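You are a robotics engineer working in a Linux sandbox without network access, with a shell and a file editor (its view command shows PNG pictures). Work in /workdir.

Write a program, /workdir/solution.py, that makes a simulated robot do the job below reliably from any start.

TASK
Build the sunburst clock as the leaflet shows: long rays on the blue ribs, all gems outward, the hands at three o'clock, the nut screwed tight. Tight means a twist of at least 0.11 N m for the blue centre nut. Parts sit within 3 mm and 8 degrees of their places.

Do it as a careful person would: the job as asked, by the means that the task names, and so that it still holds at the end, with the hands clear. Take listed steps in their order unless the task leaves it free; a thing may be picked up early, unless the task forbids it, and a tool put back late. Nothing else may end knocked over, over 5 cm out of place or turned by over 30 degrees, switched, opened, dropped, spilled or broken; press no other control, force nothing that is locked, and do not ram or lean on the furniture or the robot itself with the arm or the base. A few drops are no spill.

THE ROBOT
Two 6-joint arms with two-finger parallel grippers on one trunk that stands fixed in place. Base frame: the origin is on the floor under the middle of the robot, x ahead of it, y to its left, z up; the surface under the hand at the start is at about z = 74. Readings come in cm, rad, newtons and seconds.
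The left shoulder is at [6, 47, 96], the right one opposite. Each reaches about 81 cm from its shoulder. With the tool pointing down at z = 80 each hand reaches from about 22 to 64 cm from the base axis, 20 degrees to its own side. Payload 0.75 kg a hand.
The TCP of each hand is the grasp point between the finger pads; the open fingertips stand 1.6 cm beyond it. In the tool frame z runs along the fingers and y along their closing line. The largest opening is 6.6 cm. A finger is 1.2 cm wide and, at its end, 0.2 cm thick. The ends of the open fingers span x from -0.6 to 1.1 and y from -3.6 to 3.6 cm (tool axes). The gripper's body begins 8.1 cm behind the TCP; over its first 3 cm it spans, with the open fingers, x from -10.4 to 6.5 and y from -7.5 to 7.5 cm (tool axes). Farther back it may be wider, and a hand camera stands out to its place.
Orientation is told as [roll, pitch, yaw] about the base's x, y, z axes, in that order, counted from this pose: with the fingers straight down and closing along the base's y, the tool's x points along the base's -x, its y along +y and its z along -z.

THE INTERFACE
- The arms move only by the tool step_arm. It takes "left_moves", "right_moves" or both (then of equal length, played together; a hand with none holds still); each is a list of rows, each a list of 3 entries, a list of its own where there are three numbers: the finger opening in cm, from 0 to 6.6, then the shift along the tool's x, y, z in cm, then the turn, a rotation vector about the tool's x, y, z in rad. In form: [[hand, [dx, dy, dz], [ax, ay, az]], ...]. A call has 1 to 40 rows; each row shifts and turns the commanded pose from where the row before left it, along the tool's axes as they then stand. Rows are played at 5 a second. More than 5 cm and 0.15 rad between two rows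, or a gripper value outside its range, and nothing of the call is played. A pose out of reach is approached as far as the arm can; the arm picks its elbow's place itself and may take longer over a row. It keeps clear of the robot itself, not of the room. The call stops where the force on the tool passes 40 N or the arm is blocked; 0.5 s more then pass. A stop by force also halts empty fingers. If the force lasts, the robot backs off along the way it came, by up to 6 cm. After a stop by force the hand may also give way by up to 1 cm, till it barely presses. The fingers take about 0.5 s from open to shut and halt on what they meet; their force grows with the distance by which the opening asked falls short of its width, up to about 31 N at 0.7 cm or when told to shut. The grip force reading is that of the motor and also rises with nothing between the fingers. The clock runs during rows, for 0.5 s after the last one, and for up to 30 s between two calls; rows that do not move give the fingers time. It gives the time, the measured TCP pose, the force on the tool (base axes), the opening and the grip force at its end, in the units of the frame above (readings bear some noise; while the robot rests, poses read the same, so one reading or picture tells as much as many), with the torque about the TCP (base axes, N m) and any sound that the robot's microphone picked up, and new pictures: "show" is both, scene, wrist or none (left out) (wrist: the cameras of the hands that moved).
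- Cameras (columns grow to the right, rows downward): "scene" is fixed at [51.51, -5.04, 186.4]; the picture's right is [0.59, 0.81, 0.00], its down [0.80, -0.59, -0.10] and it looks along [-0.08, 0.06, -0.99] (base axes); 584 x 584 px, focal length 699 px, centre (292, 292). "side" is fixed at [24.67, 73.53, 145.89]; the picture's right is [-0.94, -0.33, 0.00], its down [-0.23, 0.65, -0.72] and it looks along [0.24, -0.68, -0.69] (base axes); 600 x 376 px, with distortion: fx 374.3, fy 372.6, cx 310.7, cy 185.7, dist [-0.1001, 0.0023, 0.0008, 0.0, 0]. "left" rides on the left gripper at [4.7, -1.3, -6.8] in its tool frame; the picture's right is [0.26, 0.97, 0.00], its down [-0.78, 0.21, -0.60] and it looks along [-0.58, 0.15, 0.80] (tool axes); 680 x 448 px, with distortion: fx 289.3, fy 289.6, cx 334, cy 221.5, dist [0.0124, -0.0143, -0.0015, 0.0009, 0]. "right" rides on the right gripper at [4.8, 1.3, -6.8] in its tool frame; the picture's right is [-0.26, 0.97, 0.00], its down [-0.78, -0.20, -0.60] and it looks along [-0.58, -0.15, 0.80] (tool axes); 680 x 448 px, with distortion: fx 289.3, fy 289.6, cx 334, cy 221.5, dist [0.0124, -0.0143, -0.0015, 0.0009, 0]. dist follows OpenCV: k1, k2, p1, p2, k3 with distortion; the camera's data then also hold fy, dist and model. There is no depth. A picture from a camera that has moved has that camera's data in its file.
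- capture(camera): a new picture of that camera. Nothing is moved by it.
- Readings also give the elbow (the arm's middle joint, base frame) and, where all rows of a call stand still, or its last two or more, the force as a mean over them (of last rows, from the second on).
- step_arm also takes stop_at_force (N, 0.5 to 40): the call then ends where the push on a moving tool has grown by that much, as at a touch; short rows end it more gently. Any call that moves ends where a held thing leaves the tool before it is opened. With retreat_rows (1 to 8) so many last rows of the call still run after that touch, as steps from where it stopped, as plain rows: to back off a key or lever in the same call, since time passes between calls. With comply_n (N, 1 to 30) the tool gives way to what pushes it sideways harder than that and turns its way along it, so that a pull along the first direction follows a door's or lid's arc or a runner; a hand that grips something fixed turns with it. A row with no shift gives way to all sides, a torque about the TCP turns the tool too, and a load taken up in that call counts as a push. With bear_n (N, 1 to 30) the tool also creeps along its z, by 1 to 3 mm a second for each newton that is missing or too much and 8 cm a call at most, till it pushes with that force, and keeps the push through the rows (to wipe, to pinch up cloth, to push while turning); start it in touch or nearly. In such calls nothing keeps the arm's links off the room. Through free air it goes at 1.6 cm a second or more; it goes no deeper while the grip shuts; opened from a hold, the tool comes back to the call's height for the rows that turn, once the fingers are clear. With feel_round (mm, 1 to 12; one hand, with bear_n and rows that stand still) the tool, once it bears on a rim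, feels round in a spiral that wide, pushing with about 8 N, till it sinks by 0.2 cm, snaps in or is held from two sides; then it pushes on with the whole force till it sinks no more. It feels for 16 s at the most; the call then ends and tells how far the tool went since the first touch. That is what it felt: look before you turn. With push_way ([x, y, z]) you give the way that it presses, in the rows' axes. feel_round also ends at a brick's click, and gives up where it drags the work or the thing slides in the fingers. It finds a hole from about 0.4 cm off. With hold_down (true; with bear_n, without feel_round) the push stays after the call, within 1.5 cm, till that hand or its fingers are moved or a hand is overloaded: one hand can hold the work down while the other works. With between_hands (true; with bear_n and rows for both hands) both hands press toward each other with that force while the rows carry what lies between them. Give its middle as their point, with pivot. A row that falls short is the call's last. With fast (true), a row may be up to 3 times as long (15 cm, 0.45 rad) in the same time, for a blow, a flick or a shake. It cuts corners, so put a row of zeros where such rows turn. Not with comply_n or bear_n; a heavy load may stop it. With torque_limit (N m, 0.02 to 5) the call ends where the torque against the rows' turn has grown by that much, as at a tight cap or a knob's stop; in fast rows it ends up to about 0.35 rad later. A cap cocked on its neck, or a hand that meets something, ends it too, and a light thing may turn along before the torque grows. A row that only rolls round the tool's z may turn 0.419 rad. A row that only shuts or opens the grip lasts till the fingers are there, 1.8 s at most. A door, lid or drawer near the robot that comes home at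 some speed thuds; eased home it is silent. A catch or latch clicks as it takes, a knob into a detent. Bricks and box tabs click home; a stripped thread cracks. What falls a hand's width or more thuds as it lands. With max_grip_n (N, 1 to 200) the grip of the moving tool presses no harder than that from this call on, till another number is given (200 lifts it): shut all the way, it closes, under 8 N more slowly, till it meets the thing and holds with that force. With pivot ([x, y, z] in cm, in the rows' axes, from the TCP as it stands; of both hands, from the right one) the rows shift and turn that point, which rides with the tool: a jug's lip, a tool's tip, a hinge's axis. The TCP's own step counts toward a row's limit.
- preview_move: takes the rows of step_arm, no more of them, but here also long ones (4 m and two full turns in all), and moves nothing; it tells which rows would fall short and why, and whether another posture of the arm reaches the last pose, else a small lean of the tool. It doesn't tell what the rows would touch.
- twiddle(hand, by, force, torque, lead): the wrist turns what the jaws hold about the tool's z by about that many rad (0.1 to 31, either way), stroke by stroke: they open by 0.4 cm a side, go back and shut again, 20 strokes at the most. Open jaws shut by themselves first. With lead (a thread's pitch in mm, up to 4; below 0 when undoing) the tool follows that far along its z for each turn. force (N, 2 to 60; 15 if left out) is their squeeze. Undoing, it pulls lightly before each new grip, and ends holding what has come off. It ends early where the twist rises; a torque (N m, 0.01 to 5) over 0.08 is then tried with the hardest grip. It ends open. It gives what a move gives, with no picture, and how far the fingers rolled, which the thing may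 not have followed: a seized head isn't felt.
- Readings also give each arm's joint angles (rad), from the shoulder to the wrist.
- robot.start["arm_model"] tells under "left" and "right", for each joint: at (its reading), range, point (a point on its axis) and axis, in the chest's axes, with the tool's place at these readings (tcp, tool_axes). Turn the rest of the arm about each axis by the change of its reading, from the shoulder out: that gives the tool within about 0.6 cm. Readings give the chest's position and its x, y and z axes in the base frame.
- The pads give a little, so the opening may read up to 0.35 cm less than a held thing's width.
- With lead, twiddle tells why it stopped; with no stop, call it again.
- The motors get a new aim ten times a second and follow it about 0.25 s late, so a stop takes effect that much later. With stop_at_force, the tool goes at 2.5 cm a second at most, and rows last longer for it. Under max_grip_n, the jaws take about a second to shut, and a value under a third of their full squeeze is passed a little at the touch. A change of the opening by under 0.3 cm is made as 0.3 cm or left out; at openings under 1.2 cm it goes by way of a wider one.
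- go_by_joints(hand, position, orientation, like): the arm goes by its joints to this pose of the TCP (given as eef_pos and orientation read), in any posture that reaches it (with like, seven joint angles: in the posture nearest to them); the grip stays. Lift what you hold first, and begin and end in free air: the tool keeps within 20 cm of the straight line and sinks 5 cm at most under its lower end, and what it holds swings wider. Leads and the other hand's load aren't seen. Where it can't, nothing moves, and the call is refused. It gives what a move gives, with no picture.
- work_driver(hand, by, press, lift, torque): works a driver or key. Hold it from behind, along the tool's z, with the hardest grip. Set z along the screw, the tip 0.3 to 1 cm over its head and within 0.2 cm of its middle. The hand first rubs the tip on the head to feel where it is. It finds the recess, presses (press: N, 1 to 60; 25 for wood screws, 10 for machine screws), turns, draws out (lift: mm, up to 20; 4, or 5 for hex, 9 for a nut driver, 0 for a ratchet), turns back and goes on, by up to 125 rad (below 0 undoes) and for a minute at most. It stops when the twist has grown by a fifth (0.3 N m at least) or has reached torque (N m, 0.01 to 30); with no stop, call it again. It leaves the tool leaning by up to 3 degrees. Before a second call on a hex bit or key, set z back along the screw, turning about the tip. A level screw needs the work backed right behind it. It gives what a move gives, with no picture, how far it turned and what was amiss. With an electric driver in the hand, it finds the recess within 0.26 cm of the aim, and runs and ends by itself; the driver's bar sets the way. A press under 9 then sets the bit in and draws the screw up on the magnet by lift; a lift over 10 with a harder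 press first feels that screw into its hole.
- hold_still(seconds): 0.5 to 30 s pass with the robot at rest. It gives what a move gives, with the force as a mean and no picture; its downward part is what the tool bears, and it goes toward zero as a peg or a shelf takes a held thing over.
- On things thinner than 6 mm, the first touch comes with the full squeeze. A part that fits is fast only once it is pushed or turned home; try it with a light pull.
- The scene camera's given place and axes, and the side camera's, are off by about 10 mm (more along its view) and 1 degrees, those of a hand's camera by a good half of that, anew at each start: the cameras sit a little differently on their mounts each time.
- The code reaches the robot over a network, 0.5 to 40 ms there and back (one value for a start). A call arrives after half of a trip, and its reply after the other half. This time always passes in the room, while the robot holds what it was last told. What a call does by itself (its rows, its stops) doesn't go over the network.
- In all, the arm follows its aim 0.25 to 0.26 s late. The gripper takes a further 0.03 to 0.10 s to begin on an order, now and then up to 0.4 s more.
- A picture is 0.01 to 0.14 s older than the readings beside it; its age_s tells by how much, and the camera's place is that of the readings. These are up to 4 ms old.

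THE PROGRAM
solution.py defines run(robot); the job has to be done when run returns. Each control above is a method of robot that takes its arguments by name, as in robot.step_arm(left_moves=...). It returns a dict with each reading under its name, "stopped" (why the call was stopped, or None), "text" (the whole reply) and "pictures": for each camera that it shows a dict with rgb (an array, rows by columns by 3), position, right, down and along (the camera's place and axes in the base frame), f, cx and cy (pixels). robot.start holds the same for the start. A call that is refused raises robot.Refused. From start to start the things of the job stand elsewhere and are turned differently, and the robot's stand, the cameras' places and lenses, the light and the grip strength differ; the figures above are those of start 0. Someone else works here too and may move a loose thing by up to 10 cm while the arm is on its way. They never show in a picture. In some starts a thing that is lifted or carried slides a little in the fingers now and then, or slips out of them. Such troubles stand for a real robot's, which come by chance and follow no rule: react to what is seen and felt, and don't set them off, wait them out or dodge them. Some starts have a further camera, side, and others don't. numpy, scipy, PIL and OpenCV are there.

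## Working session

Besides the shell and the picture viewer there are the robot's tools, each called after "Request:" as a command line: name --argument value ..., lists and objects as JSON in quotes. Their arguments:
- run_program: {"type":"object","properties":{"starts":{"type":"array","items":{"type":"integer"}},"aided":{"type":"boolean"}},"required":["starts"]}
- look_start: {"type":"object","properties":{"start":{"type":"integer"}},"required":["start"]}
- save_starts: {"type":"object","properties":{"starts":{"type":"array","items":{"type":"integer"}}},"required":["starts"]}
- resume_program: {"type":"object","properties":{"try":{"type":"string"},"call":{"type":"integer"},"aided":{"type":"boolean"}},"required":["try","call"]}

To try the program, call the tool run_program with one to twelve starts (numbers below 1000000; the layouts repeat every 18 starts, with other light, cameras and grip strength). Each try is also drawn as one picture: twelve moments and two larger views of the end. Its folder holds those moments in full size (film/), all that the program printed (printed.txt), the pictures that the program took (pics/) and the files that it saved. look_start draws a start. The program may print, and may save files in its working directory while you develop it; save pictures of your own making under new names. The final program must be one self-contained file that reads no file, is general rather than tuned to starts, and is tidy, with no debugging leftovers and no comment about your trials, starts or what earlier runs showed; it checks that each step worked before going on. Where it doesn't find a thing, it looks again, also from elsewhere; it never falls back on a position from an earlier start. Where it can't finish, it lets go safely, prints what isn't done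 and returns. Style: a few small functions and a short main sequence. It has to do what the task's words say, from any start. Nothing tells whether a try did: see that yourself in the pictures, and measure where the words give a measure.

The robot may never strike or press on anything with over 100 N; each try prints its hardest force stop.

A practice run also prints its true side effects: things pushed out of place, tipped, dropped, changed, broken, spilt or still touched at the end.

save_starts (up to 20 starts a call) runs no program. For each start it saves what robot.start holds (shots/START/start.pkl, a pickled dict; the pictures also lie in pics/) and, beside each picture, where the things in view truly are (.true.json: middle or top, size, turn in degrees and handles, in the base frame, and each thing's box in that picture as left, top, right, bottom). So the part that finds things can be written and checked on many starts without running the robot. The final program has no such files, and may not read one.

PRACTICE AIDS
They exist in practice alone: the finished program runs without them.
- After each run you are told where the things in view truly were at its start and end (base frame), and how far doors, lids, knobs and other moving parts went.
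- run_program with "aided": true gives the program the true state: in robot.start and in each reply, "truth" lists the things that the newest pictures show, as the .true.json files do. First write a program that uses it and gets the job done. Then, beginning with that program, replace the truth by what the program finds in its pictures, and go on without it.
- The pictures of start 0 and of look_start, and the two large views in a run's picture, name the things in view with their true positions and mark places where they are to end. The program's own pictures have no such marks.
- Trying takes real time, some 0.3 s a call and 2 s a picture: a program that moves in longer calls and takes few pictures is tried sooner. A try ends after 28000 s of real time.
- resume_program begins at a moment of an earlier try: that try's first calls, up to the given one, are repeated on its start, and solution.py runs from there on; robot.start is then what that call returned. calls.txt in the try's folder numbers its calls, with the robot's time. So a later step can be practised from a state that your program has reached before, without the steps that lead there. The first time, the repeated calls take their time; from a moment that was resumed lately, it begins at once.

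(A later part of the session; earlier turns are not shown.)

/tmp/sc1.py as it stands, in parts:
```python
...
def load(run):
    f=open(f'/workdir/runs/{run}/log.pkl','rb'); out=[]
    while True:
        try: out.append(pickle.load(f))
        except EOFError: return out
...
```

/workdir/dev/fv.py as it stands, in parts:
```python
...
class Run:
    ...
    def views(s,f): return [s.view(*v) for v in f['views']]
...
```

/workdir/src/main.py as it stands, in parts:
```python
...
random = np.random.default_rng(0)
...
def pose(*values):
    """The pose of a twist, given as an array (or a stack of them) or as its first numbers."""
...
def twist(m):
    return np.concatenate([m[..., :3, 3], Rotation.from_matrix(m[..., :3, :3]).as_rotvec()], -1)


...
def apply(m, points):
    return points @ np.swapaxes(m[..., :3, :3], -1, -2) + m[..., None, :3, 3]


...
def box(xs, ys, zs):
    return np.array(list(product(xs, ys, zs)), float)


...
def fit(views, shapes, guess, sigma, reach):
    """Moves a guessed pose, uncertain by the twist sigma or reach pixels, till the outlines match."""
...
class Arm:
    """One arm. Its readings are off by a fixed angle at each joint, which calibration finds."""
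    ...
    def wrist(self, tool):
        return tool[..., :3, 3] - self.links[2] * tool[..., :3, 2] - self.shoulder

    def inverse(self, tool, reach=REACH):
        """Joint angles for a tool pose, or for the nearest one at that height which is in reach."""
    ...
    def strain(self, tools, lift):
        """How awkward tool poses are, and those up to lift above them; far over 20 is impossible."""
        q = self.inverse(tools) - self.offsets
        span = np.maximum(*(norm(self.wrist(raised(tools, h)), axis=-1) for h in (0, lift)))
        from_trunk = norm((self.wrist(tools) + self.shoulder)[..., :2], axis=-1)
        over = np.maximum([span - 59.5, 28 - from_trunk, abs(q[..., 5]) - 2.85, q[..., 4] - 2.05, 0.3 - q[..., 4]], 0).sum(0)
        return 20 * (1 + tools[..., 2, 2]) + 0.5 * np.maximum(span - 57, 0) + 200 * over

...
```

```bash
cd /workdir; cat src/d_job.py | tail -n +331; cat src/z_shim.py
```

```text
            return self.find_top(part, view)
        return [view]

    def find_top(self, part, first_view):
        """Looks at a fallen ray from one side to learn which way its top faces. Returns the views."""
        ray, part.kind = part.kind, FALLEN[part.kind]
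        tools = levelled(part.pose, part.pose[2, 3]) @ FLIPS @ turn(z=np.pi / 2) @ turn(y=-0.25) @ DOWN @ pose(4.5, 0, -14)
        costs = np.array([arm.strain(tools, 0) for arm in self.arms])
        i, side = np.unravel_index(costs.argmin(), costs.shape)
        self.travel(self.arms[i], tools[side], opening=OPEN)
        views = [first_view, self.arms[i].look()]
        self.bench.locate(part, views)
        facing = max(gem_showing(views[1], ray, at) for at in part.pose @ FLIPS[side] @ turn(x=np.pi / 2) @ FLIPS)
        part.pose = part.pose @ FLIPS[side if facing > GEM_SEEN else 1 - side]
        return views

    def pick(self, part, seat):
        """Looks at a part twice and grips it. Returns its route, or None if it is on its seat already."""
        bench, wanted = self.bench, part.kind.upright
        views = self.find(part, seat)
        if bench.accept(part):
            return None
        way = route(self.arms, bench, part, seat)
        if part.kind.upright is not wanted or way.cost > IMPOSSIBLE:
            bench.mistaken.append(Part(wanted, part.pose))
            raise Mishap(f"no {wanted.name} can be taken from there")
        arm = way.arm
        self.travel(arm, raised(part.pose @ way.tool, HOVER), drop=2.5, opening=part.kind.width + 1.4)
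        bench.locate(part, views[:1] + [arm.look()])
        if bench.accept(part):
            return None
        arm.take(part.pose @ way.tool)
        bench.loose.remove(part)
        self.held = Part(part.kind, inv(way.grip))
        self.held.pose[[0, 2], 3] = (inv(arm.tool) @ part.pose)[[0, 2], 3]
        self.check_grip()
        return way

    def check_grip(self):
        if abs(self.active.width - self.held.kind.width) > 0.4:
            raise Mishap(f"the {self.held.kind.name} is not in the hand")

    def look_at_held(self):
        """Measures the held part, which may have slid, and the clock. Returns the part's pose in the hand."""
        self.check_grip()
        view, pad = self.active.look(), self.active.tool @ PAD
        shapes, sigma = placed(self.held.shapes, inv(PAD)), np.array([0.25, 0.06, 0.15, 0.015, 0.05, 0.03])
        still, slid = fit([view], shapes, pad, sigma, 8), fit([view], shapes, pad, 4 * sigma, 40)
        found = still if still.score > 0.9 * slid.score else slid
        if found.support < 0.3 or apart(found.pose, pad) > 0.8:
            raise Mishap(f"the {self.held.kind.name} has slid too far in the hand")
        self.bench.follow_clock(view.hide(shapes, found.pose))
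        return inv(self.active.tool) @ found.pose @ inv(PAD) @ self.held.pose

    def seat(self, seat):
        """Lowers the held part onto its seat. Returns the height left, or None if it will not go on."""
        arm, kind, in_hand = self.active, self.held.kind, self.held.pose

        def tool():
            tools = rolled(kind, self.bench.clock @ seat) @ inv(in_hand)
            return tools[(arm.strain(tools, HOVER) + 20 * np.abs(kind.rolls)).argmin()]

        for _ in range(3):
            self.travel(arm, raised(tool(), kind.entry + HOVER), margin=1.2, drop=2.0)
            in_hand = self.look_at_held()
            if norm(arm.wrist(tool())) > REACH:
                break
            height = lower(arm, tool(), kind.entry)
            if height < max(kind.entry - 0.6, SEATED):
                return height
        return None

    def put_down(self, spot=None):
        """Lays the held part on a spot of the mat, or else on the handiest free one."""
        arm, kind, grip = self.active, self.held.kind, inv(self.held.pose)
        if spot is None:
            spots = self.bench.free_spots(self.held)
            costs = hold_costs([arm], spots @ grip, HOVER, self.bench.terrain(), gripper_points(kind.width + 1.3))[0]
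            spot = spots[(costs + 0.05 * apart(spots, arm.tool)).argmin()]
        self.travel(arm, raised(spot @ grip, HOVER), drop=2.5)
        for height in (0.7, -0.1):
            arm.glide(raised(spot @ grip, height))
        part = self.let_go()
        part.kind, part.pose = kind.upright, levelled(spot, self.bench.clock[2, 3] + MAT - kind.upright.bottom)
        return part

    def let_go(self):
        """Opens the hand and draws it back. Returns the part, which now counts as loose."""
        arm, part = self.active, replace(self.held, pose=self.active.tool @ self.held.pose)
        self.held = None
        self.bench.loose.append(part)
        arm.grip(part.kind.width + 1.0)
        back = pose(*-1.5 * arm.tool[:2, 2] * (part.kind is not part.kind.upright)) @ arm.aimed
        arm.move(back, raised(back, 5), step=2.5, wait=2)
        return part

    def fit_next(self, kind):
        """Brings one part of a kind to its seat, or a step nearer to it."""
        parts = [part for part in self.bench.loose if part.kind.upright is kind]
        if not parts:
            raise Mishap(f"no {kind.name} is to be seen")
        if kind is DIAL and not self.pending:
            self.bench.check_rays(self.scene())
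        if self.bench.missing()[0] is not kind:
            raise Mishap("a ray has left its seat")
        part, seat = self.pending or choose(self.arms, self.bench, parts, self.active)
        self.pending = None
        way = self.pick(part, seat)
        if way is None:
            return
        turns = stroke(way.arm, self.bench.clock @ seat, way.grip) if kind is NUT and way.spot is None else [np.eye(4)]
        height = self.seat(seat @ turns[0]) if way.spot is None else None
        if height is None:
            self.pending = self.put_down(way.spot), seat
            return
        if kind is NUT:
            with suppress(Mishap):
                screw(way.arm, self.bench.clock @ seat, turns)
        part = self.let_go()
        found = fit([way.arm.look()], kind.shapes, self.bench.clock @ seat, (0.3, 0.3, 0.15, 0.03, 0.08, 0.08), 10)
        part.pose = found.pose
        if height > SEATED or found.support < 0.4 or not self.bench.accept(part):
            self.pending = part, seat

    def look_at_nut(self):
        """Measures the clock and the nut on its post. Returns how far down its thread the nut is."""
        view = self.active.look()
        self.bench.follow_clock(view)
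        seat = self.bench.clock @ NUT.seats[0]
        found = fit([view], NUT.shapes, raised(seat, -THREAD / 2), (0.15, 0.15, 0.4, 0.02, 0.02, 0.3), 10)
        if found.support < 0.3:
            self.bench.built.pop()
            raise Mishap("the nut has come off the post")
        return (seat - found.pose)[2, 3]

    def tighten(self):
        """Screws the nut down till two strokes running find it tight, and it is seen to be low."""
        def axis():
            return raised(self.bench.clock @ NUT.seats[0], -THREAD / 2)

        arms = sorted(self.arms, key=lambda arm: arm is not self.active)
        arm, grip = max(product(arms, grips(NUT)[0][:7]), key=lambda choice: len(stroke(choice[0], axis(), choice[1])))
        turns, tight_strokes = stroke(arm, axis(), grip), 0
        for _ in range(200 // len(turns)):
            self.travel(arm, raised(axis() @ turns[0] @ grip, HOVER + THREAD), margin=0.5, opening=NUT.width + 1.2)
            depth = self.look_at_nut()
            if tight_strokes == 2:
                self.tight = depth > THREAD / 2
                return
            arm.take(axis() @ turns[0] @ grip)
            tight_strokes = tight_strokes + 1 if screw(arm, axis(), turns) else 0
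            arm.grip(NUT.width + 1.2)

    def free_hand(self):
        """Gets the active hand empty and clear, whatever it was doing."""
        arm = self.active
        if self.held and abs(arm.width - self.held.kind.width) < 0.4:
            self.put_down()
        elif arm:
            self.held = None
            arm.grip(min(arm.width + 1, OPEN))
            arm.move(raised(arm.tool, 4), step=2.5)

    def steps_left(self):
        return [f"fit the {kind.name}" for kind in self.bench.missing()] + ["tighten the nut"] * (not self.tight)

    def build(self):
        """Does one step after another, looking round anew after each mishap."""
        fewest, vain_rounds, upset = len(self.steps_left()), 0, False
        while self.steps_left():
            try:
                if upset:
                    self.free_hand()
                    self.survey(closely=vain_rounds % 4 == 3)
                missing, upset = self.bench.missing(), False
                self.fit_next(missing[0]) if missing else self.tighten()
            except Mishap:
                upset = True
            left = len(self.steps_left())
            vain_rounds, fewest = (vain_rounds + 1) * (left >= fewest), min(left, fewest)
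            if vain_rounds > 10:
                raise Stuck("a step fails again and again")

    def withdraw(self):
        """Lets go of whatever is held and takes the hands clear."""
        for _ in range(3):
            with suppress(Mishap, self.robot.Refused):
                self.free_hand()
                return self.use(None)


def run(robot):
    job = Job(robot)
    try:
        job.start()
        job.build()
    except (Stuck, Mishap, robot.Refused) as reason:
        print(f"Stopped because {reason}. Not done:", ", ".join(job.steps_left()))
    job.withdraw()


# ---- development shim
import pickle as _pk, time as _tm, sys as _sys, traceback as _tb
np.set_printoptions(precision=2, suppress=True, linewidth=200)
class _Log:
    def __init__(s, robot):
        s.robot, s.start, s.Refused = robot, robot.start, robot.Refused
        s.f = open('log.pkl', 'wb'); s.n = 0; s.put('start', {}, robot.start)
    def put(s, name, kw, r):
        s.last = r if 'time' in r else getattr(s, 'last', dict(time=0)); r = dict(r); pics = {}
        for c, p in (r.get('pictures') or {}).items():
            p['n'] = (s.n, c); p = dict(p); p['png'] = cv2.imencode('.png', p.pop('rgb')[:, :, ::-1])[1].tobytes(); pics[c] = p
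        r['pictures'] = pics
        _pk.dump(dict(n=s.n, call=name, kw=kw, reply=r, wall=_tm.time()), s.f); s.f.flush(); s.n += 1
        if name != 'start':
            extra = [l for l in r.get('text', '').split('\n') if l and not l.startswith(('left_', 'right_', 'chest', 'time', 'left joints', 'right joints')) and 'pics/' not in l]
            if r.get('stopped') or (extra and name != 'capture'): _say('!!', name, r.get('stopped'), extra)
    def __getattr__(s, name):
        def call(**kw):
            r = getattr(s.robot, name)(**kw); s.put(name, kw, r); return r
        return call
_L = None
def _say(*a): print(f'[{_L.n - 1} {_L.last["time"]:.0f}s]', *a, file=_T, flush=True)
def _rec(**k): _pk.dump(dict(n=_L.n - 1, **k), _F); _F.flush()
def _tw(m): t = twist(m); return np.r_[t[:3], np.degrees(t[3:])]
def _wrap(owner, name, after=None, before=None):
    old = getattr(owner, name)
    def new(*a, **k):
        if before: before(*a, **k)
        r = old(*a, **k)
        if after: after(r, *a, **k)
        return r
    setattr(owner, name, new)
def _kname(k): return k.name + ('' if k.upright is k else '~')
def _kindname(shapes):
    for k in [*ORDER, *FALLEN.values()]:
        if k.shapes is shapes: return _kname(k)
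    return 'clock' if len(shapes) >= len(CLOCK) else 'gem' if len(shapes) == 1 and len(shapes[0][0]) == 24 else 'held'
def _state(job):
    K = [*ORDER, *FALLEN.values()]; P = lambda p: p and (K.index(p.kind), p.pose)
    return dict(clock=job.bench.clock, arms=[(a.offsets, a.mount, a.aim, a.lead, a.opening) for a in job.arms], active=job.active and job.active.side, shift=job.scene_shift,
             loose=[P(p) for p in job.bench.loose], built=[P(p) for p in job.bench.built], held=P(job.held))
def _restore(robot, run, n):
    f = open(f'/workdir/runs/{run}/fits.pkl', 'rb'); start = _pk.load(open(f'/workdir/runs/{run}/log.pkl', 'rb'))['reply']
    while True:
        st = _pk.load(f)
        if st['what'] == 'state' and st['n'] == n: break
    now, robot.start = robot.start, start; job = Job(robot); robot.start = now
    K = [*ORDER, *FALLEN.values()]; P = lambda p: p and Part(K[p[0]], p[1])
    job.bench = Bench(st['clock']); job.scene_shift = st['shift']; job.bench.loose = [P(p) for p in st['loose']]; job.held = P(st['held'])
    job.bench.built = [Part(K[k], min(K[k].seats, key=lambda s: norm(s - m))) for k, m in st['built']]
    for a, v in zip(job.arms, st['arms']):
        a.offsets, a.mount, a.aim, a.lead, a.opening = v; a.read(now)
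        if a.side == st['active']: job.active = a
    return job
def _install():
    me = type('M', (), {'__getattr__': lambda s, n: globals()[n], '__setattr__': lambda s, n, v: globals().__setitem__(n, v)})()
    _wrap(View, '__init__', lambda r, v, p, place: v.__dict__.update(n=p.get('n'), hidden=[]))
    _wrap(View, 'hide', lambda r, v, sh, fr: v.hidden.append((sh, fr)))
    def on_fit(r, views, shapes, guess, sigma, reach):
        name = _kindname(shapes); by = _sys._getframe(2).f_code.co_name
        _rec(what='fit', by=by, name=name, shapes=shapes, views=[(v.n, v.place, list(v.hidden)) for v in views], guess=guess, sigma=sigma, reach=reach, pose=r.pose, support=r.support, score=r.score)
        _say('      fit', by, name, len(views), f'sup {r.support:.2f} sc {r.score:.0f}', 'at', r.pose[:3, 3], 'moved', _tw(inv(guess) @ r.pose))
    _wrap(me, 'fit', on_fit)
    _wrap(me, 'adjust', lambda r, arms, *a: _say('adjust', _tw(r), *[(np.degrees(x.offsets), x.mount[:3, 3]) for x in arms]))
    _wrap(Bench, 'find_parts', lambda r, b, v: (_say('parts', len(b.built), 'built', ' '.join(f'{p.kind.name}({p.pose[0,3]:.1f},{p.pose[1,3]:.1f},{np.degrees(np.arctan2(p.pose[1,0],p.pose[0,0])):.0f})' for p in b.loose))))
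    _wrap(Bench, 'locate', lambda r, b, p, v: _say('   located', _kname(p.kind), _tw(p.pose), 'tilt %.0f' % np.degrees(np.arccos(min(p.pose[2, 2], 1)))))
    _wrap(Bench, 'accept', lambda r, b, p: r and _say('BUILT', p.kind.name, len(b.built)))
    def on_glide(r, arm, tool, **k):
        e = arm.tool @ inv(tool); _say('      glide', arm.side, tool[:3, 3], 'err mm', 10 * (arm.tool[:3, 3] - tool[:3, 3]), 'deg', _tw(e)[3:], 'lag', 10 * (arm.tool[:3, 3] - arm.aimed[:3, 3]), 'F', arm.reply[arm.side + '_wrist_force'])
    _wrap(Arm, 'glide', on_glide)
    def on_move(r, arm, *tools, **k):
        fr = _sys._getframe(2)
        if fr.f_code.co_name == 'lower' and 'goal' in fr.f_locals:
            t = fr.f_locals['tool']; _say('      stage', 'goal %.2f' % fr.f_locals['goal'], 'err mm', 10 * (t[:3, :3].T @ (arm.tool - t)[:3, 3])[:2], 'h %.2f' % (arm.tool - t)[2, 3], 'F', arm.reply[arm.side + '_wrist_force'])
        if fr.f_code.co_name == 'screw': _say('      turn', 'j6 %.2f/%.2f' % (arm.joints[5], arm.aim[5]), 'torque %.2f' % arm.torque)
    _wrap(Arm, 'move', on_move)
    _wrap(me, 'lower', lambda r, arm, tool, entry: _say('   lower %.2f' % r, 'span %.1f' % norm(arm.wrist(tool))))
    _wrap(Arm, 'grip', lambda r, arm, o: _say('   grip', o, arm.width, arm.tool[:3, 3]))
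    _wrap(me, 'screw', lambda r, arm, axis, turns: _say('   screw', r, len(turns), 'torque %.2f' % arm.torque, 'nut', (inv(axis) @ arm.tool @ pose(0, 0, 1.8))[:3, 3], 'w', arm.width, 'tilt %.0f' % np.degrees(np.arccos(-arm.tool[2, 2]))))
    _wrap(Job, 'look_at_nut', lambda r, job: _say('   depth %.2f' % r))
    _wrap(Job, 'tighten', lambda r, job: _say('TIGHT', job.tight), before=lambda job: _rec(what='state', **_state(job)))
    _wrap(Arm, 'rebase', before=lambda arm: _say('   rebase', _tw(inv(arm.tool) @ arm.aimed)))
    _wrap(me, 'route', lambda r, arms, b, part, seat: _say('route', _kname(part.kind), part.pose[:3, 3], r.arm.side, 'grip', r.grip[:3, 3], 'tilt %.0f' % np.degrees(np.arccos(min(1, -r.grip[2, 2]))), 'to', seat[:2, 3], r.spot if r.spot is None else _tw(r.spot)))
    _wrap(Job, 'put_down', lambda r, job, *a: _say('PUT DOWN', r.kind.name, r.pose[:3, 3]))
    _wrap(Job, 'fit_next', before=lambda job, kind: (_rec(what='state', **_state(job)), _say('NEXT', kind.name)))
    _wrap(Job, 'seat', before=lambda job, seat: _rec(what='state', **_state(job)))
    for e in (Mishap, Stuck): e.__init__ = lambda s, *a: _say(type(s).__name__.upper(), *a)
_run = run
def run(robot):
    global _L, _T, _F
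    _T, _F = open('trace.txt', 'w'), open('fits.pkl', 'wb'); _L = _Log(robot); _install(); t = _tm.process_time()
    try: _run(_L)
    except Exception: _tb.print_exc(file=_T); _T.flush(); raise
    print('cpu', round(_tm.process_time() - t), 'sim', _L.last['time'], 'calls', _L.n)
```

```bash
cd /workdir; cat /tmp/sc3.py; ls /tmp/*.py | head -80; cat dev/st.py dev/base.py; cat dev/tr.sh
```

```text
import sys,re; sys.path.insert(0,'/workdir/dev'); sys.path.insert(0,'/workdir/src')
import pickle, numpy as np, base
np.set_printoptions(precision=1, suppress=True, linewidth=200)
import main as M
L=base.load('/workdir/runs/020_start0')
class R: start=L[0]['reply']
a=M.Arm(R,'right')
rows,free=pickle.load(open('/tmp/sc.pkl','rb')); rows=np.array(rows); free=np.array(free)
from scipy.optimize import differential_evolution
def pts(p):
    xm,wm,xr,xp,wp,zb=p
    return np.vstack([M.box([0],(-3.6,3.6),[1.6,-2]),M.box([-xm],(-wm,0,wm),(-8.1,-zb)),M.box((-xr,xr),(-7.5,7.5),(-8.1,-11.1)),M.box([xp],(-wp,wp),(-6,-11.1)),M.box([0],[0],[-20])])
def viol(T,p):
    X,Z,Rb,Zb=p[:4]; c=M.apply(T,pts(p[4:]))
    v1=np.minimum(X-c[...,0],Z-c[...,2]); v2=np.minimum(Rb-np.hypot(c[...,0]-6,c[...,1]+47),Zb-c[...,2])
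    return np.maximum(v1,v2).max(-1)
def cost(p): return np.log1p(viol(rows,p)**2).sum()+np.log1p(np.maximum(viol(free,p),0)**2).sum()
r=differential_evolution(cost,[(15,25),(75,90),(3,15),(85,110),(5,11),(0,7.5),(1,6),(4,8),(0,7),(9,16)],seed=0,maxiter=150,tol=1e-4)
print(r.x,r.fun); v=viol(rows,r.x); print(np.quantile(v,[0,.02,.1,.5,.9,.98,1]))
for T,x in zip(rows,v):
    if x<-1.5: print(x.round(1),T[:3,3],a.wrist(T)+a.shoulder,a.inverse(T))
/tmp/a1.py
/tmp/c1.py
/tmp/d1.py
/tmp/dbg.py
/tmp/g1.py
/tmp/g2.py
/tmp/g3.py
/tmp/h1.py
/tmp/prof.py
/tmp/sc1.py
/tmp/sc2.py
/tmp/sc3.py
/tmp/solution_019.py
/tmp/x_hub.py
/tmp/x_hub2.py
/tmp/x_hub3.py
/tmp/x_ins.py
/tmp/x_nonut.py
/tmp/x_nut1.py
/tmp/x_nut2.py
/tmp/x_nut3.py
/tmp/x_nut4.py
/tmp/x_nut5.py
/tmp/x_nut6.py
/tmp/x_probe.py
/tmp/x_steps.py
import sys,time,types; sys.path.insert(0,'/workdir/dev')
import base
exec(open('/workdir/src/main.py').read()); exec(open('/workdir/src/z_shim.py').read())
def restore(run,n):
    log=base.load('/workdir/runs/'+run); now=[l['reply'] for l in log[:n+1] if 'left_eef_pos' in l['reply']][-1]
    return _restore(types.SimpleNamespace(start=now),run,n)
import numpy as np, cv2, os, pickle, time
from scipy.spatial.transform import Rotation as Rot
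DOWN = np.diag([-1.0, 1.0, -1.0])
def rpy(r, p, y): return Rot.from_euler('xyz', [r, p, y]).as_matrix() @ DOWN
def rv(v): return Rot.from_rotvec(v).as_matrix()
class Logged:
    """records every call and reply in log.pkl"""
    def __init__(s, robot):
        s.robot, s.start, s.Refused = robot, robot.start, robot.Refused
        s.f = open('log.pkl', 'wb'); s.n = 0; s.note = None; s.put('start', {}, robot.start)
    def put(s, name, kw, r):
        r = dict(r); pics = {}
        for c, p in (r.get('pictures') or {}).items():
            p = dict(p); p['png'] = cv2.imencode('.png', p.pop('rgb')[:, :, ::-1])[1].tobytes(); pics[c] = p
        r['pictures'] = pics
        pickle.dump(dict(n=s.n, call=name, kw=kw, reply=r, note=s.note, wall=time.time()), s.f); s.f.flush(); s.n += 1; s.note = None
    def __getattr__(s, name):
        def call(**kw):
            r = getattr(s.robot, name)(**kw); s.put(name, kw, r); return r
        return call
class Arm:
    def __init__(s, robot, side):
        s.robot, s.side = robot, side
        s.take(robot.start); s.cp, s.cR = s.p.copy(), s.R.copy(); s.grip = 6.6
    def take(s, r):
        s.r = r
        s.p = np.array(r[s.side + '_eef_pos']); s.R = rpy(*r[s.side + '_orientation'])
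    def rows(s, p, R, grip, step=3.0, turn=0.14):
        p = np.array(p, float)
        w = Rot.from_matrix(s.cR.T @ R).as_rotvec()
        n = int(max(1, np.ceil(np.linalg.norm(p - s.cp) / step), np.ceil(np.linalg.norm(w) / turn)))
        out = []
        d = (p - s.cp) / n
        for i in range(n):
            out.append([grip, list(map(float, s.cR.T @ d)), list(map(float, w / n))])
            s.cR = s.cR @ rv(w / n)
        s.cp = p
        return out
    def go(s, p, R, grip=None, still=2, step=3.0, quiet=False, **kw):
        if grip is not None: s.grip = grip
        rows = s.rows(p, R, s.grip, step) + [[s.grip, [0, 0, 0], [0, 0, 0]]] * still
        while rows:
            s.robot.note = dict(side=s.side, cp=s.cp.copy(), cR=s.cR.copy())
            r = s.robot.step_arm(**{s.side + '_moves': rows[:40]}, **kw); rows = rows[40:]
        s.take(r)
        extra = [l for l in r['text'].split('\n') if not l.startswith(('left', 'right', 'chest', 'time'))]
        if not quiet or extra: print(s.robot.n - 1, s.side, np.round(s.cp, 1), 'err', np.round(s.p - s.cp, 2), 'F', r[s.side + '_wrist_force'], 'op', r[s.side + '_opening'], r['stopped'], extra)
        if np.linalg.norm(s.p - s.cp) > 2: s.cp, s.cR = s.p.copy(), s.R.copy()
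        return r
def tool(head, tilt=0.0, lean=None):
    """fingers down, tool's -x toward head; tilt>0 swings the fingers toward lean (default head)"""
    lean = head if lean is None else lean
    return rv(np.array([np.sin(lean), -np.cos(lean), 0]) * tilt) @ rpy(0, 0, head)
def load(path):
    out = []
    with open(path + '/log.pkl', 'rb') as f:
        while True:
            try: out.append(pickle.load(f))
            except Exception: return out
def img(p): return cv2.imdecode(np.frombuffer(p['png'], np.uint8), 1)
#!/bin/bash
# tr.sh RUN [from] [to]: main events
awk -v a=${2:-0} -v b=${3:-99999} '{n=substr($1,2)+0} n>=a && n<=b' /workdir/runs/$1/trace.txt | grep -v "  turn \|fit measure\|fit gem\|glide\|stage\|fit check_rays\|follow_clock\|^\S* \S* route\|   grip\|stops so far: ., the hardest at .. N'\]$" | cut -c1-${W:-150}
```

```bash
cd /workdir; cat dev/sim.py; cat dev/fv.py; cat dev/hands.py; ls runs | tail -30
```

```text
"""crude kinematic stand-in: python3 sim.py START [event...]"""
import sys,os,time; sys.path.insert(0,'/workdir/dev')
from t1 import truth,pickle,np,cv2
import runpy,types
G=types.SimpleNamespace(**runpy.run_path('/workdir/src/main.py')); globals().update({k:v for k,v in vars(G).items() if k[0]!='_'})
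NAME={'long ray':LONG,'short ray':SHORT,'clock dial':DIAL,'hour hand':HOUR,'minute hand':MINUTE,'blue centre nut':NUT}
class Fake:
    class Refused(Exception): pass
    def __init__(s,n,events):
        s.start=pickle.load(open(f'/workdir/shots/{n}/start.pkl','rb')); s.arms={k:Arm(s,k) for k in ('left','right')}; T=truth(n); s.t=0; s.ev=events; s.screwed=0; s.picks=0
        mh=[t for t in T if t['name']=='minute hand'][0]['centre']; s.clock=pose(mh[0]-.6,mh[1]+37.2,77.1); s.parts=[]; s.rng=np.random.default_rng(n)
        for t in T:
            k=NAME[t['name']]; p=Part(k,pose(*t['centre'][:2],75-k.bottom,0,0,np.radians(t['yaw']+90))@pose({HOUR:-1.25,MINUTE:-2.15}.get(k,0))); s.parts.append(p)
            if t['tilt']==90: p.pose=raised(p.pose,.07-1)@turn(x=np.pi/2)
        for a in s.arms.values(): a.offsets=s.rng.normal(size=6)*OFFSET_SIGMA*.6; a.cmd=a.forward(a.joints); a.cam=a.mount; a.mount=a.mount@pose(s.rng.normal(size=6)*MOUNT_SIGMA*.6); a.held=None
    def reply(s,stopped=None):
        r=dict(time=s.t,stopped=stopped,text='',pictures={})
        for k,a in s.arms.items():
            m=a.forward(a.joints); r[k+'_eef_pos']=m[:3,3].tolist(); r[k+'_orientation']=Rotation.from_matrix((m@DOWN)[:3,:3]).as_euler('xyz').tolist(); r[k+'_opening']=a.width; r[k+'_wrist_force']=[0,0,0]; r[k+'_ft_torque']=[0,0,.3*(s.screwed>39)]
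        return r
    def drop(s,p):
        for seat in p.kind.seats:
            e=twist(inv(s.clock@seat)@p.pose)
            if norm(e[:2])<(.9 if p.kind is NUT else .25) and abs(e[2])<1 and (abs(e[5])<.1 or p.kind is NUT): p.pose=s.clock@seat@pose(0,0,-min(s.screwed,39)/78*(p.kind is NUT),0,0,e[5]*(p.kind is NUT)); return
        k=round(np.arctan2(p.pose[2,1],p.pose[2,2])/(np.pi/2)); z=78.1 if norm(p.pose[:2,3]-s.clock[:2,3])<10 else 75
        p.pose=pose(*p.pose[:2,3],z-p.kind.bottom+.07*(k%2),0,0,np.arctan2(p.pose[1,0],p.pose[0,0]))@turn(x=k*np.pi/2)
    def step_arm(s,left_moves=None,right_moves=None,**kw):
        for k,rows in (('left',left_moves),('right',right_moves)):
            a=s.arms[k]
            for o,d,w in rows or []:
                assert norm(d)<=5 and (norm(w)<=.15 or norm(w[:2])==0 and abs(w[2])<=.419) and 0<=o<=6.6 and len(rows)<=40,(o,d,w)
                a.cmd=a.cmd@pose(*d,*w); q=a.inverse(a.cmd,99); assert norm(a.wrist(a.cmd))<60.55 and abs(q[5])<3.05 and abs(q[5]-a.joints[5])<1,(a.wrist(a.cmd),q); s.t+=.2
                if norm(d)+norm(w)>0: q=a.inverse(a.cmd@pose(s.rng.normal(size=6)*([.04]*3+[.002]*3)),99); a.joints=np.clip(a.joints,q+1e-3*np.array([-3,-6,-9,-1,0,-3]),q+1e-3*np.array([3,27,-4,5,12,3]))
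                if a.held:
                    p,h=a.held; old=p.pose; p.pose=a.tool@h
                    if p.kind is NUT and apart(p.pose,raised(s.clock,5))<1.3:
                        s.screwed-=twist(inv(old)@p.pose)[5]
                    if o>p.kind.width: a.held=None; s.drop(p)
                    elif f'slip{s.picks}' in s.ev and p.pose[2,3]>79.5: s.ev.remove(f'slip{s.picks}'); a.held=None; s.drop(p); a.width=0; return s.reply('left the tool')
                    elif f'slide{s.picks}' in s.ev and p.pose[2,3]>79: s.ev.remove(f'slide{s.picks}'); a.held=(p,pose(.5,0,.2,0,.15)@h)
                elif o<a.width:
                    for p in s.parts:
                        h=inv(a.tool)@p.pose
                        if o<p.kind.width<a.width and abs(h[1,3])<.7 and abs(h[0,3])<3 and abs(h[2,3]-1.3)<2:
                            h[1,3]=0; a.held=(p,h); s.picks+=1
                            if p.kind in (LONG,SHORT):
                                R=h[:3,:3]; j=abs(R[1]).argmax(); y=np.array([0,np.sign(R[1,j]),0]); h[:3,:3]=Rotation.align_vectors([y],[R[:,j]])[0].as_matrix()@R
                a.width=a.held[0].kind.width-.1 if a.held else o
        s.t+=.5; return s.reply()
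    def twiddle(s,hand,**kw):
        a=s.arms[hand]
        if a.held: s.drop(a.held[0]); a.held=None
        a.width=3.2; return {**s.reply(),'text':'the twist rose'}
    def capture(s,camera):
        p=dict(s.start['pictures'][camera]); p.pop('dist',0); p['fy']=p['f']; im=np.zeros_like(p['rgb'])+np.uint8([215,165,100]); a=s.arms.get(camera); place=camera_place(p)
        if a:
            place=a.tool@a.mount; m=a.forward(a.joints)@a.cam; p.update(position=m[:3,3],right=m[:3,0],down=m[:3,1],along=m[:3,2])
            if f'move{s.picks}' in s.ev:
                s.ev.remove(f'move{s.picks}'); q=min(s.parts,key=lambda q:norm(q.pose[:3,3]-a.tool[:3,3])); q.pose=pose(-3,4)@q.pose
        v=View(p,place); big=cv2.resize(im,None,fx=2,fy=2)
        def paint(pts,fr,c):
            w=apply(fr,pts); w=w[apply(inv(place),w)[:,2]>.5]
            if len(w)>2: fill(big,v.project(w)*2+.5,c)
        paint(box(np.linspace(-16,16,9),np.linspace(-43,43,19),[-2.1]),s.clock,(170,80,85))
        for pts,c in CLOCK: paint(pts,s.clock,{GREY:(55,55,58),BRIGHT:(235,235,235),BLUE:(60,120,230),None:(120,90,20)}[c])
        for q in sorted(s.parts,key=lambda q:q.pose[2,3]):
            sh=q.kind.shapes
            if q.pose[2,2]<.3 and q.kind in (LONG,SHORT):
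                top=apply(inv(q.pose),place[None,:3,3])[0,2]>.6; side=sh[0][0][apply(q.pose,sh[0][0])[:,2]>q.pose[2,3]]; sh=[sh[0],(side,PALE),*sh[1:]] if top else [sh[-1],sh[0],(side,PALE)]
            for pts,c in sh: paint(pts,q.pose,{GLOSSY_BLACK:(30,30,30),MIRROR:(120,110,100),ANY:(10,10,10),GREY:(190,160,160),PALE:(240,240,240),DARK:(30,30,30),BLUE:(30,100,220),PINK:(240,50,140),None:(170,120,120)}[c])
        if a:
            for pts,c in finger_shapes(a.width): paint(pts,a.tool,(35,32,32))
        p['rgb']=np.clip(cv2.resize(big,None,fx=.5,fy=.5,interpolation=cv2.INTER_AREA)+s.rng.normal(size=im.shape)*3,0,255).astype(np.uint8)
        return dict(text='',stopped=None,pictures={camera:p})
if __name__=='__main__':
    os.makedirs(f'/tmp/sim{sys.argv[1]}',exist_ok=True); os.chdir(f'/tmp/sim{sys.argv[1]}'); f=Fake(int(sys.argv[1]),sys.argv[2:])
    try: runpy.run_path('/workdir/solution.py')['run'](f)
    finally: print('seated',sum(any(norm((p.pose-f.clock@t)[:3,3])<.01 for t in p.kind.seats) for p in f.parts),'picks',f.picks,'screwed',f.screwed)
"""python3 fv.py RUN cols scale w h sel...   sel: n (call number; best fit there) or by=name filter"""
import sys; sys.path.insert(0,'/workdir/dev')
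from t1 import *
def loadall(path):
    out=[]; f=open(path,'rb')
    while True:
        try: out.append(pickle.load(f))
        except EOFError: return out
class Run:
    def __init__(s,run):
        run=run if '/' in run else '/workdir/runs/'+run
        s.log=base.load(run); s.recs=loadall(run+'/fits.pkl'); s.fits=[r for r in s.recs if r['what']=='fit' and r['views'][-1][0]]
    def view(s,n,place,hidden):
        v=View(pic(s.log[n[0]]['reply']['pictures'][n[1]]),place)
        for h in hidden: v.hide(*h)
        return v
    def views(s,f): return [s.view(*v) for v in f['views']]
def montage(ims,cols,name='m'):
    while len(ims)%cols: ims.append(np.zeros_like(ims[0]))
    cv2.imwrite(f'/workdir/pics/{name}.png',np.vstack([np.hstack(ims[i:i+cols]) for i in range(0,len(ims),cols)]))
if __name__=='__main__':
    cols,sc,w,h=int(sys.argv[1]),float(sys.argv[2]),int(sys.argv[3]),int(sys.argv[4]); ims=[]
    for a in sys.argv[5:]:
        if '_start' in a: r=Run(a); continue
        if a.isdigit(): F=[max([f for f in r.fits if f['n']==int(a)],key=lambda f:f['score'])]
        else: F=[f for f in r.fits if all(k in f['by']+' '+f['name'] for k in a.split(','))]
        for f in F: ims.append(overlay(r.views(f)[-1],f['shapes'],f['pose'],sc,(w,h),f"{f['n']} {f['by']} {f['support']:.2f}",gamma=1))
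    montage(ims,cols)
from fv import *
import sys
for run in sys.argv[1:]:
    r=Run(run); print(run)
    for f in r.fits:
        if f['by']=='look_at_nut' or f['by']=='fit_next' and f['name']=='nut':
            c=[g for g in r.fits if g['n']<=f['n'] and g['by']=='follow_clock'][-1]
            v=r.views(f)[0]; clock=c['pose']; out=[]
            cover=placed(NUT.shapes,inv(clock)@f['pose'])
            for k,over in ((HOUR,placed(MINUTE.shapes,MINUTE.seats[0])+cover),(MINUTE,cover)):
                sh=k.shapes[:1]+[(p,None) for p,_ in k.shapes[1:]+placed(over,inv(k.seats[0]))]
                g=fit([v],sh,clock@k.seats[0],(.05,.05,.05,.01,.01,.15),20)
                t=twist(inv(clock@k.seats[0])@g.pose); out.append('%5.1f (%.2f)'%(np.degrees(t[5]),g.support))
            print('  ',f['n'],'clock %.1f'%np.degrees(twist(clock)[5]),'nut z %.2f'%(f['pose']-clock)[2,3],*out)
013_start0
013_start13
013_start14
013_start3
013_start7
013_start8
014_start0
014_start14
014_start3
014_start7
014_start8
015_start8
016_start8
017_start8
018_start0
018_start12
018_start14
018_start15
018_start3
018_start8
019_start18
019_start21
019_start25
019_start26
019_start30
019_start32
020_start0
021_start0
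021_start17
022_start8
```

```bash
cd /workdir; cat > /tmp/sc4.py <<'E'
import sys,re; sys.path.insert(0,'/workdir/dev'); sys.path.insert(0,'/workdir/src')
import pickle, numpy as np, base
np.set_printoptions(precision=1, suppress=True, linewidth=200)
import main as M
L=base.load('/workdir/runs/020_start0')
class R: start=L[0]['reply']
a=M.Arm(R,'right'); print(a.shoulder)
rows,free=pickle.load(open('/tmp/sc.pkl','rb')); rows=np.array(rows); free=np.array(free); print(len(rows),len(free))
def viol(T,P,X,Z,Rb,Zb):
    c=M.apply(T,P)
    v1=np.minimum(X-c[...,0],Z-c[...,2]); v2=np.minimum(Rb-np.hypot(c[...,0]-6,c[...,1]+47),Zb-c[...,2])
    return np.maximum(v1,v2).max(-1)
for name,P in dict(body=np.vstack([M.box((-10.4,6.5),(-7.5,7.5),[-8.1]),M.box([0],(-3.6,3.6),[1.6])]),
   body2=np.vstack([M.box((-10.4,6.5),(-7.5,7.5),[-8.1,-11.1]),M.box([0],(-3.6,3.6),[1.6])]),
   cross=np.vstack([M.box((-10.4,6.5),[0],[-8.1]),M.box((-3,3),(-7.5,7.5),[-8.1]),M.box([0],(-3.6,3.6),[1.6])])).items():
  for prm in [(20.5,84,11.4,90),(21,84.5,12,92),(20,84,0,0),(21,85,14,100),(20,84,16,110)]:
    v=viol(rows,P,*prm); f=viol(free,P,*prm)
    print(name,prm,'boundary',np.quantile(v,[0,.02,.1,.5,.9,1]),'free flagged %.2f'%np.mean(f>0))
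P=np.vstack([M.box((-10.4,6.5),(-7.5,7.5),[-8.1]),M.box([0],(-3.6,3.6),[1.6])])
v=viol(rows,P,20.5,84,11.4,90)
for T,x in zip(rows,v):
    if x<-.3: print(x.round(1),T[:3,3],a.wrist(T)+a.shoulder,a.inverse(T),'strain',a.strain(T[None],0))
E
python3 /tmp/sc4.py; for r in 019_start21 019_start25; do grep -n "out of reach" runs/$r/trace.txt | head -4 | cut -c1-400; done
```

```text
[  6. -47.  96.]
287 52
body (20.5, 84, 11.4, 90) boundary [-2.6 -1.1 -0.4  1.5  3.8  5.9] free flagged 0.38
body (21, 84.5, 12, 92) boundary [-1.3 -0.5  0.3  2.1  4.5  6.4] free flagged 0.65
body (20, 84, 0, 0) boundary [-5.  -2.4 -1.1  0.9  3.5  5.9] free flagged 0.37
body (21, 85, 14, 100) boundary [-0.2  0.1  1.1  2.8  6.3  8.6] free flagged 0.87
body (20, 84, 16, 110) boundary [-1.1 -0.7  0.4  3.2  8.7 12.9] free flagged 0.60
body2 (20.5, 84, 11.4, 90) boundary [-2.6 -1.  -0.3  1.6  4.   6.4] free flagged 0.38
body2 (21, 84.5, 12, 92) boundary [-1.3 -0.4  0.3  2.2  4.6  6.9] free flagged 0.65
body2 (20, 84, 0, 0) boundary [-5.  -2.4 -1.1  1.   3.6  6.1] free flagged 0.37
body2 (21, 85, 14, 100) boundary [-0.2  0.1  1.2  3.   6.4  9.2] free flagged 0.87
body2 (20, 84, 16, 110) boundary [-1.1 -0.7  0.5  3.4  9.2 13.7] free flagged 0.63
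cross (20.5, 84, 11.4, 90) boundary [-2.6 -1.2 -0.4  1.   2.4  6.5] free flagged 0.37
cross (21, 84.5, 12, 92) boundary [-1.4 -0.6  0.1  1.7  3.   7. ] free flagged 0.62
cross (20, 84, 0, 0) boundary [-5.1 -2.9 -1.3  0.6  2.1  6.5] free flagged 0.35
cross (21, 85, 14, 100) boundary [-0.5 -0.   0.8  2.5  4.5  7.5] free flagged 0.87
cross (20, 84, 16, 110) boundary [-1.5 -0.9 -0.1  1.9  6.6 10.8] free flagged 0.56
-0.4 [ 18.5 -56.3  86.9] [ 27.1 -56.6 104.9] [-0.4  0.1  2.3 -0.2  1.2 -1.6] strain [1.9]
-1.2 [ 19.5 -54.2  87.6] [ 18.1 -54.9 107.5] [-0.6 -0.3  2.5  0.1  0.9  2. ] strain [0.1]
-1.0 [ 20.5 -52.9  87.3] [ 19.  -60.6 105.7] [-0.8 -0.1  2.4  0.4  1.1 -2.7] strain [1.6]
-0.6 [ 24.5 -51.4  81.8] [ 23.  -51.3 101.7] [-0.2  0.   2.5  0.   0.5  1.5] strain [0.1]
-0.9 [ 18.5 -50.5  87.7] [ 21.4 -51.  107.4] [-0.2 -0.3  2.5 -0.   1.1 -2.8] strain [0.2]
-0.5 [ 26.5 -50.4  85.7] [ 17.2 -51.  103.4] [-0.3 -0.3  2.7  0.6  0.4 -2.4] strain [2.3]
-1.0 [ 21.5 -49.7  86.8] [ 21.5 -49.7 106.8] [-0.2 -0.3  2.5  0.   0.9  1.9] strain [0.]
-2.6 [ 22.5 -46.9  87.9] [ 17.9 -43.4 107. ] [ 0.3 -0.4  2.6 -0.3  0.8 -2.3] strain [0.9]
-0.9 [ 25.5 -46.2  85.9] [ 17.9 -37.3 102.1] [ 0.7 -0.1  2.6 -0.9  0.8 -0.3] strain [3.8]
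-1.0 [ 21.5 -45.6  87.4] [ 19.6 -53.5 105.7] [-0.4 -0.2  2.5  0.5  1.   0.4] strain [1.7]
-0.6 [ 21.5 -45.4  86.2] [ 20.8 -46.5 106.1] [ 0.  -0.3  2.5  0.1  0.8  2.2] strain [0.]
-0.7 [ 22.5 -43.6  79.1] [ 23.1 -43.1  99. ] [ 0.2  0.2  2.5 -0.   0.5  0.1] strain [0.]
-1.9 [ 22.5 -43.1  86. ] [ 18.3 -53.7 102.4] [-0.5 -0.1  2.6  0.8  0.9 -1.7] strain [3.6]
-0.8 [ 26.5 -42.6  79. ] [ 22.  -45.   98.4] [ 0.1  0.2  2.6  0.6  0.2 -2.3] strain [27.6]
-1.0 [ 24.5 -39.2  81.3] [ 18.7 -36.8 100.2] [ 0.7  0.1  2.6 -0.7  0.4  2.6] strain [1.]
-0.6 [ 19.5 -38.6  85.3] [ 16.1 -32.3 103.9] [ 1.  -0.1  2.5 -0.4  0.9 -1.5] strain [1.3]
-0.9 [ 24.5 -37.6  78.5] [ 22.5 -35.3  98.3] [ 0.6  0.3  2.5 -0.4  0.4 -1.2] strain [0.2]
-0.5 [ 19.5 -34.9  84.9] [ 19.9 -45.1 102.1] [ 0.1 -0.1  2.6  0.8  0.8 -1.6] strain [2.8]
-1.4 [ 24.5 -32.9  80.1] [ 22.7 -44.4  96.3] [ 0.2  0.3  2.6  1.5  0.6 -0.3] strain [3.8]
-1.0 [ 25.5 -32.   81.9] [ 16.3 -27.7  99.2] [ 1.1  0.3  2.4 -0.9  0.7  0.8] strain [2.8]
-1.2 [ 19.5 -31.1  87.4] [ 18.1 -40.6 105. ] [ 0.5 -0.3  2.6  0.7  0.6  2. ] strain [2.4]
-1.2 [ 22.5 -27.7  78.1] [ 20.1 -28.1  97.9] [ 0.9  0.3  2.3 -0.2  0.4  0.9] strain [0.1]
-0.8 [ 23.5 -25.3  77.5] [ 22.9 -16.   95.1] [ 1.1  0.7  1.9 -0.3  1.   2. ] strain [20.8]
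-0.6 [22.7 -8.7 79.9] [21.1 -1.9 98.6] [ 1.2  0.9  1.3 -0.2  1.3  0.8] strain [1370.7]
-0.9 [23.5 -8.2 83.4] [15.2 -0.3 99.7] [ 1.4  0.8  1.3 -0.5  1.4  0.6] strain [2565.3]
-0.8 [22.5 -6.1 77.1] [21.7 -5.6 97.1] [ 1.2  0.8  1.5 -0.1  0.8  1.6] strain [1127.2]
-0.3 [21.5 -5.3 82.6] [ 16.6 -11.9 100.8] [ 1.3  0.5  1.8 -0.4  0.4 -1.2] strain [1527.4]
-0.6 [24.1  0.1 79.5] [18.6  0.9 98.7] [ 1.3  0.9  1.2 -0.3  1.   3.1] strain [1910.7]
-0.7 [24.5  4.2 80.6] [18.9 -2.5 98.5] [ 1.3  0.8  1.4 -0.4  0.5  2.3] strain [1786.7]
-0.6 [24.5  4.3 79.7] [21.4 -6.1 96.4] [ 1.2  0.8  1.5  0.2  0.2 -1.4] strain [1171.9]
480:[210 499s] !! step_arm None ["right hand out of reach, approached as far as the arm can: row 5 (row 5: the arm would meet the robot's body; short by 2.1 cm and 0.0 rad)"]
482:[210 499s] MISHAP a pose is out of reach
655:[295 696s] !! step_arm None ["right hand out of reach, approached as far as the arm can: row 4 (row 4: the arm would meet the robot's body; short by 1.7 cm and 0.0 rad)"]
657:[295 696s] MISHAP a pose is out of reach
342:[144 362s] !! step_arm None ["right hand out of reach, approached as far as the arm can: row 2 (row 2: the arm would meet the robot's body; short by 0.8 cm and 0.0 rad)"]
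344:[144 362s] MISHAP a pose is out of reach
345:[145 364s] !! step_arm None ["right hand out of reach, approached as far as the arm can: row 7 (row 7: the arm would meet the robot's body; short by 0.3 cm and 0.0 rad)"]
347:[145 364s] MISHAP a pose is out of reach
```

```bash
cd /workdir; cat dev/t1.py | head -40; cat > /tmp/sl1.py <<'E'
import sys; sys.path.insert(0,'/workdir/dev')
from fv import *
np.set_printoptions(precision=2, suppress=True, linewidth=200)
rng=np.random.default_rng(1)
out=[]
for run in sys.argv[1:]:
    r=Run(run)
    F=[f for f in r.fits if f['by']=='look_at_held']
    for f in F[::2]:
        v=r.views(f); sh=f['shapes']; g=f['guess']; s1=(0.25,0.06,0.15,0.015,0.05,0.03); s2=(0.8,0.06,0.5,0.015,0.2,0.03)
        a=fit(v,sh,g,s1,8); b=fit(v,sh,g,s2,40)
        d=np.array([rng.choice([-1,1])*rng.uniform(.2,.7),0,-rng.uniform(0,.4),0,rng.uniform(-.15,.15),0])
        g2=a.pose@pose(d)
        c=fit(v,sh,g2,s1,8); e=fit(v,sh,g2,s2,40)
        t=lambda x: twist(inv(a.pose)@x.pose)
        out.append((run,f['n'],len(sh),a.score,a.support,b.score,t(b),d,c.score,c.support,t(c),e.score,t(e)))
pickle.dump(out,open('/tmp/sl_%s.pkl'%sys.argv[1],'wb'))
E
cd /workdir/dev; (time python3 /tmp/sl1.py 019_start18 019_start21 019_start25) & python3 /tmp/sl1.py 019_start26 019_start30 019_start32; wait
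```

```text
import sys,time,json,glob; sys.path.insert(0,'/workdir/dev')
import base, ba, pickle
exec(''.join(open(f'/workdir/src/{f}.py').read() for f in ('a_geom','b_vision','c_arm')))
class R: pass
def pic(p): return {**p,'rgb':base.img(p)[...,::-1]} if 'png' in p else p
def start(r): return {**r,'pictures':{k:pic(p) for k,p in r['pictures'].items()}}
def truth(s):
    th={}
    for f in sorted(glob.glob(f'/workdir/shots/{s%18}/pics/*.true.json')):
        for t in json.load(open(f))['things']: th[(t['name'],tuple(t['centre']))]=t
    return list(th.values())
NAME={'long ray':LONG,'short ray':SHORT,'clock dial':DIAL,'hour hand':HOUR,'minute hand':MINUTE,'blue centre nut':NUT}
if __name__=='__main__':
  for s in (0,3,4,12):
    log=base.load(f'/workdir/runs/005_start{s}'); rb=R(); rb.start=start(log[0]['reply'])
    for side in ('left','right'):
        a=Arm(rb,side); print(a.links,a.joints,rb.start[side+'_joint angles'],twist(a.forward(a.joints))[:3],rb.start[side+'_eef_pos'])
    p=pic(log[3]['reply']['pictures']['scene']); v=View(p,camera_place(p)); t=time.time()
    c=search(v,CLOCK,(46,0,77.3),(25,35),.25,np.radians(np.arange(-45,45,3))); print(time.time()-t,[(round(a,2),twist(b)[[0,1,5]]) for a,b in c[:3]])
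    f=fit([v],CLOCK,c[0][1],(.5,.5,2,.02,.02,.05),4); print(twist(f.pose),f.support,time.time()-t)
    for kind in ORDER:
        t=time.time(); c=search(v,kind.shapes,(c[0][1][0,3]*0+f.pose[0,3],f.pose[1,3],75-kind.bottom),(26,56),.25); T=[x for x in truth(s) if NAME[x['name']]==kind]
        out=[]
        for sc,m in c[:len(T)+4]:
            d=min(T,key=lambda x:norm(m[:2,3]-x['centre'][:2])); out.append(f"{sc:.2f}/{norm(m[:2,3]-d['centre'][:2]):.1f}/{(np.degrees(twist(m)[5])-d['yaw']+90)%360-180:.0f}")
        print(kind.name,round(time.time()-t,1),' '.join(out))
def overlay(v,shapes,frame,sc=1,crop=None,text='',gamma=.7):
    im=(255*(np.clip(v.image[...,2::-1],0,255)/255)**gamma).astype(np.uint8); im[...,1][v.image[...,3]<.5]+=np.minimum(30,255-im[...,1][v.image[...,3]<.5])
    im=cv2.resize(im,None,fx=sc,fy=sc,interpolation=cv2.INTER_CUBIC); o=Outline(v,shapes,frame,4)
    for s,k in zip(o.spots,o.on_edge()): cv2.circle(im,tuple(np.clip(np.round(((s+.5)*sc-.5)*16),-1e5,1e5).astype(int).tolist()),14,(0,200,0) if k else (0,0,255),-1,shift=4)
    if crop:
        H,W=v.image.shape[:2]; c=np.clip(np.round(v.project(frame[None,:3,3])[0]),[crop[0]//2,crop[1]//2],[W-crop[0]//2,H-crop[1]//2]).astype(int); im=im[int((c[1]-crop[1]//2)*sc):int((c[1]+crop[1]//2)*sc),int((c[0]-crop[0]//2)*sc):int((c[0]+crop[0]//2)*sc)].copy()
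    cv2.putText(im,text,(3,13),0,.45,(0,255,255),1); return im
real	0m36.942s
user	0m36.139s
sys	0m0.424s
```

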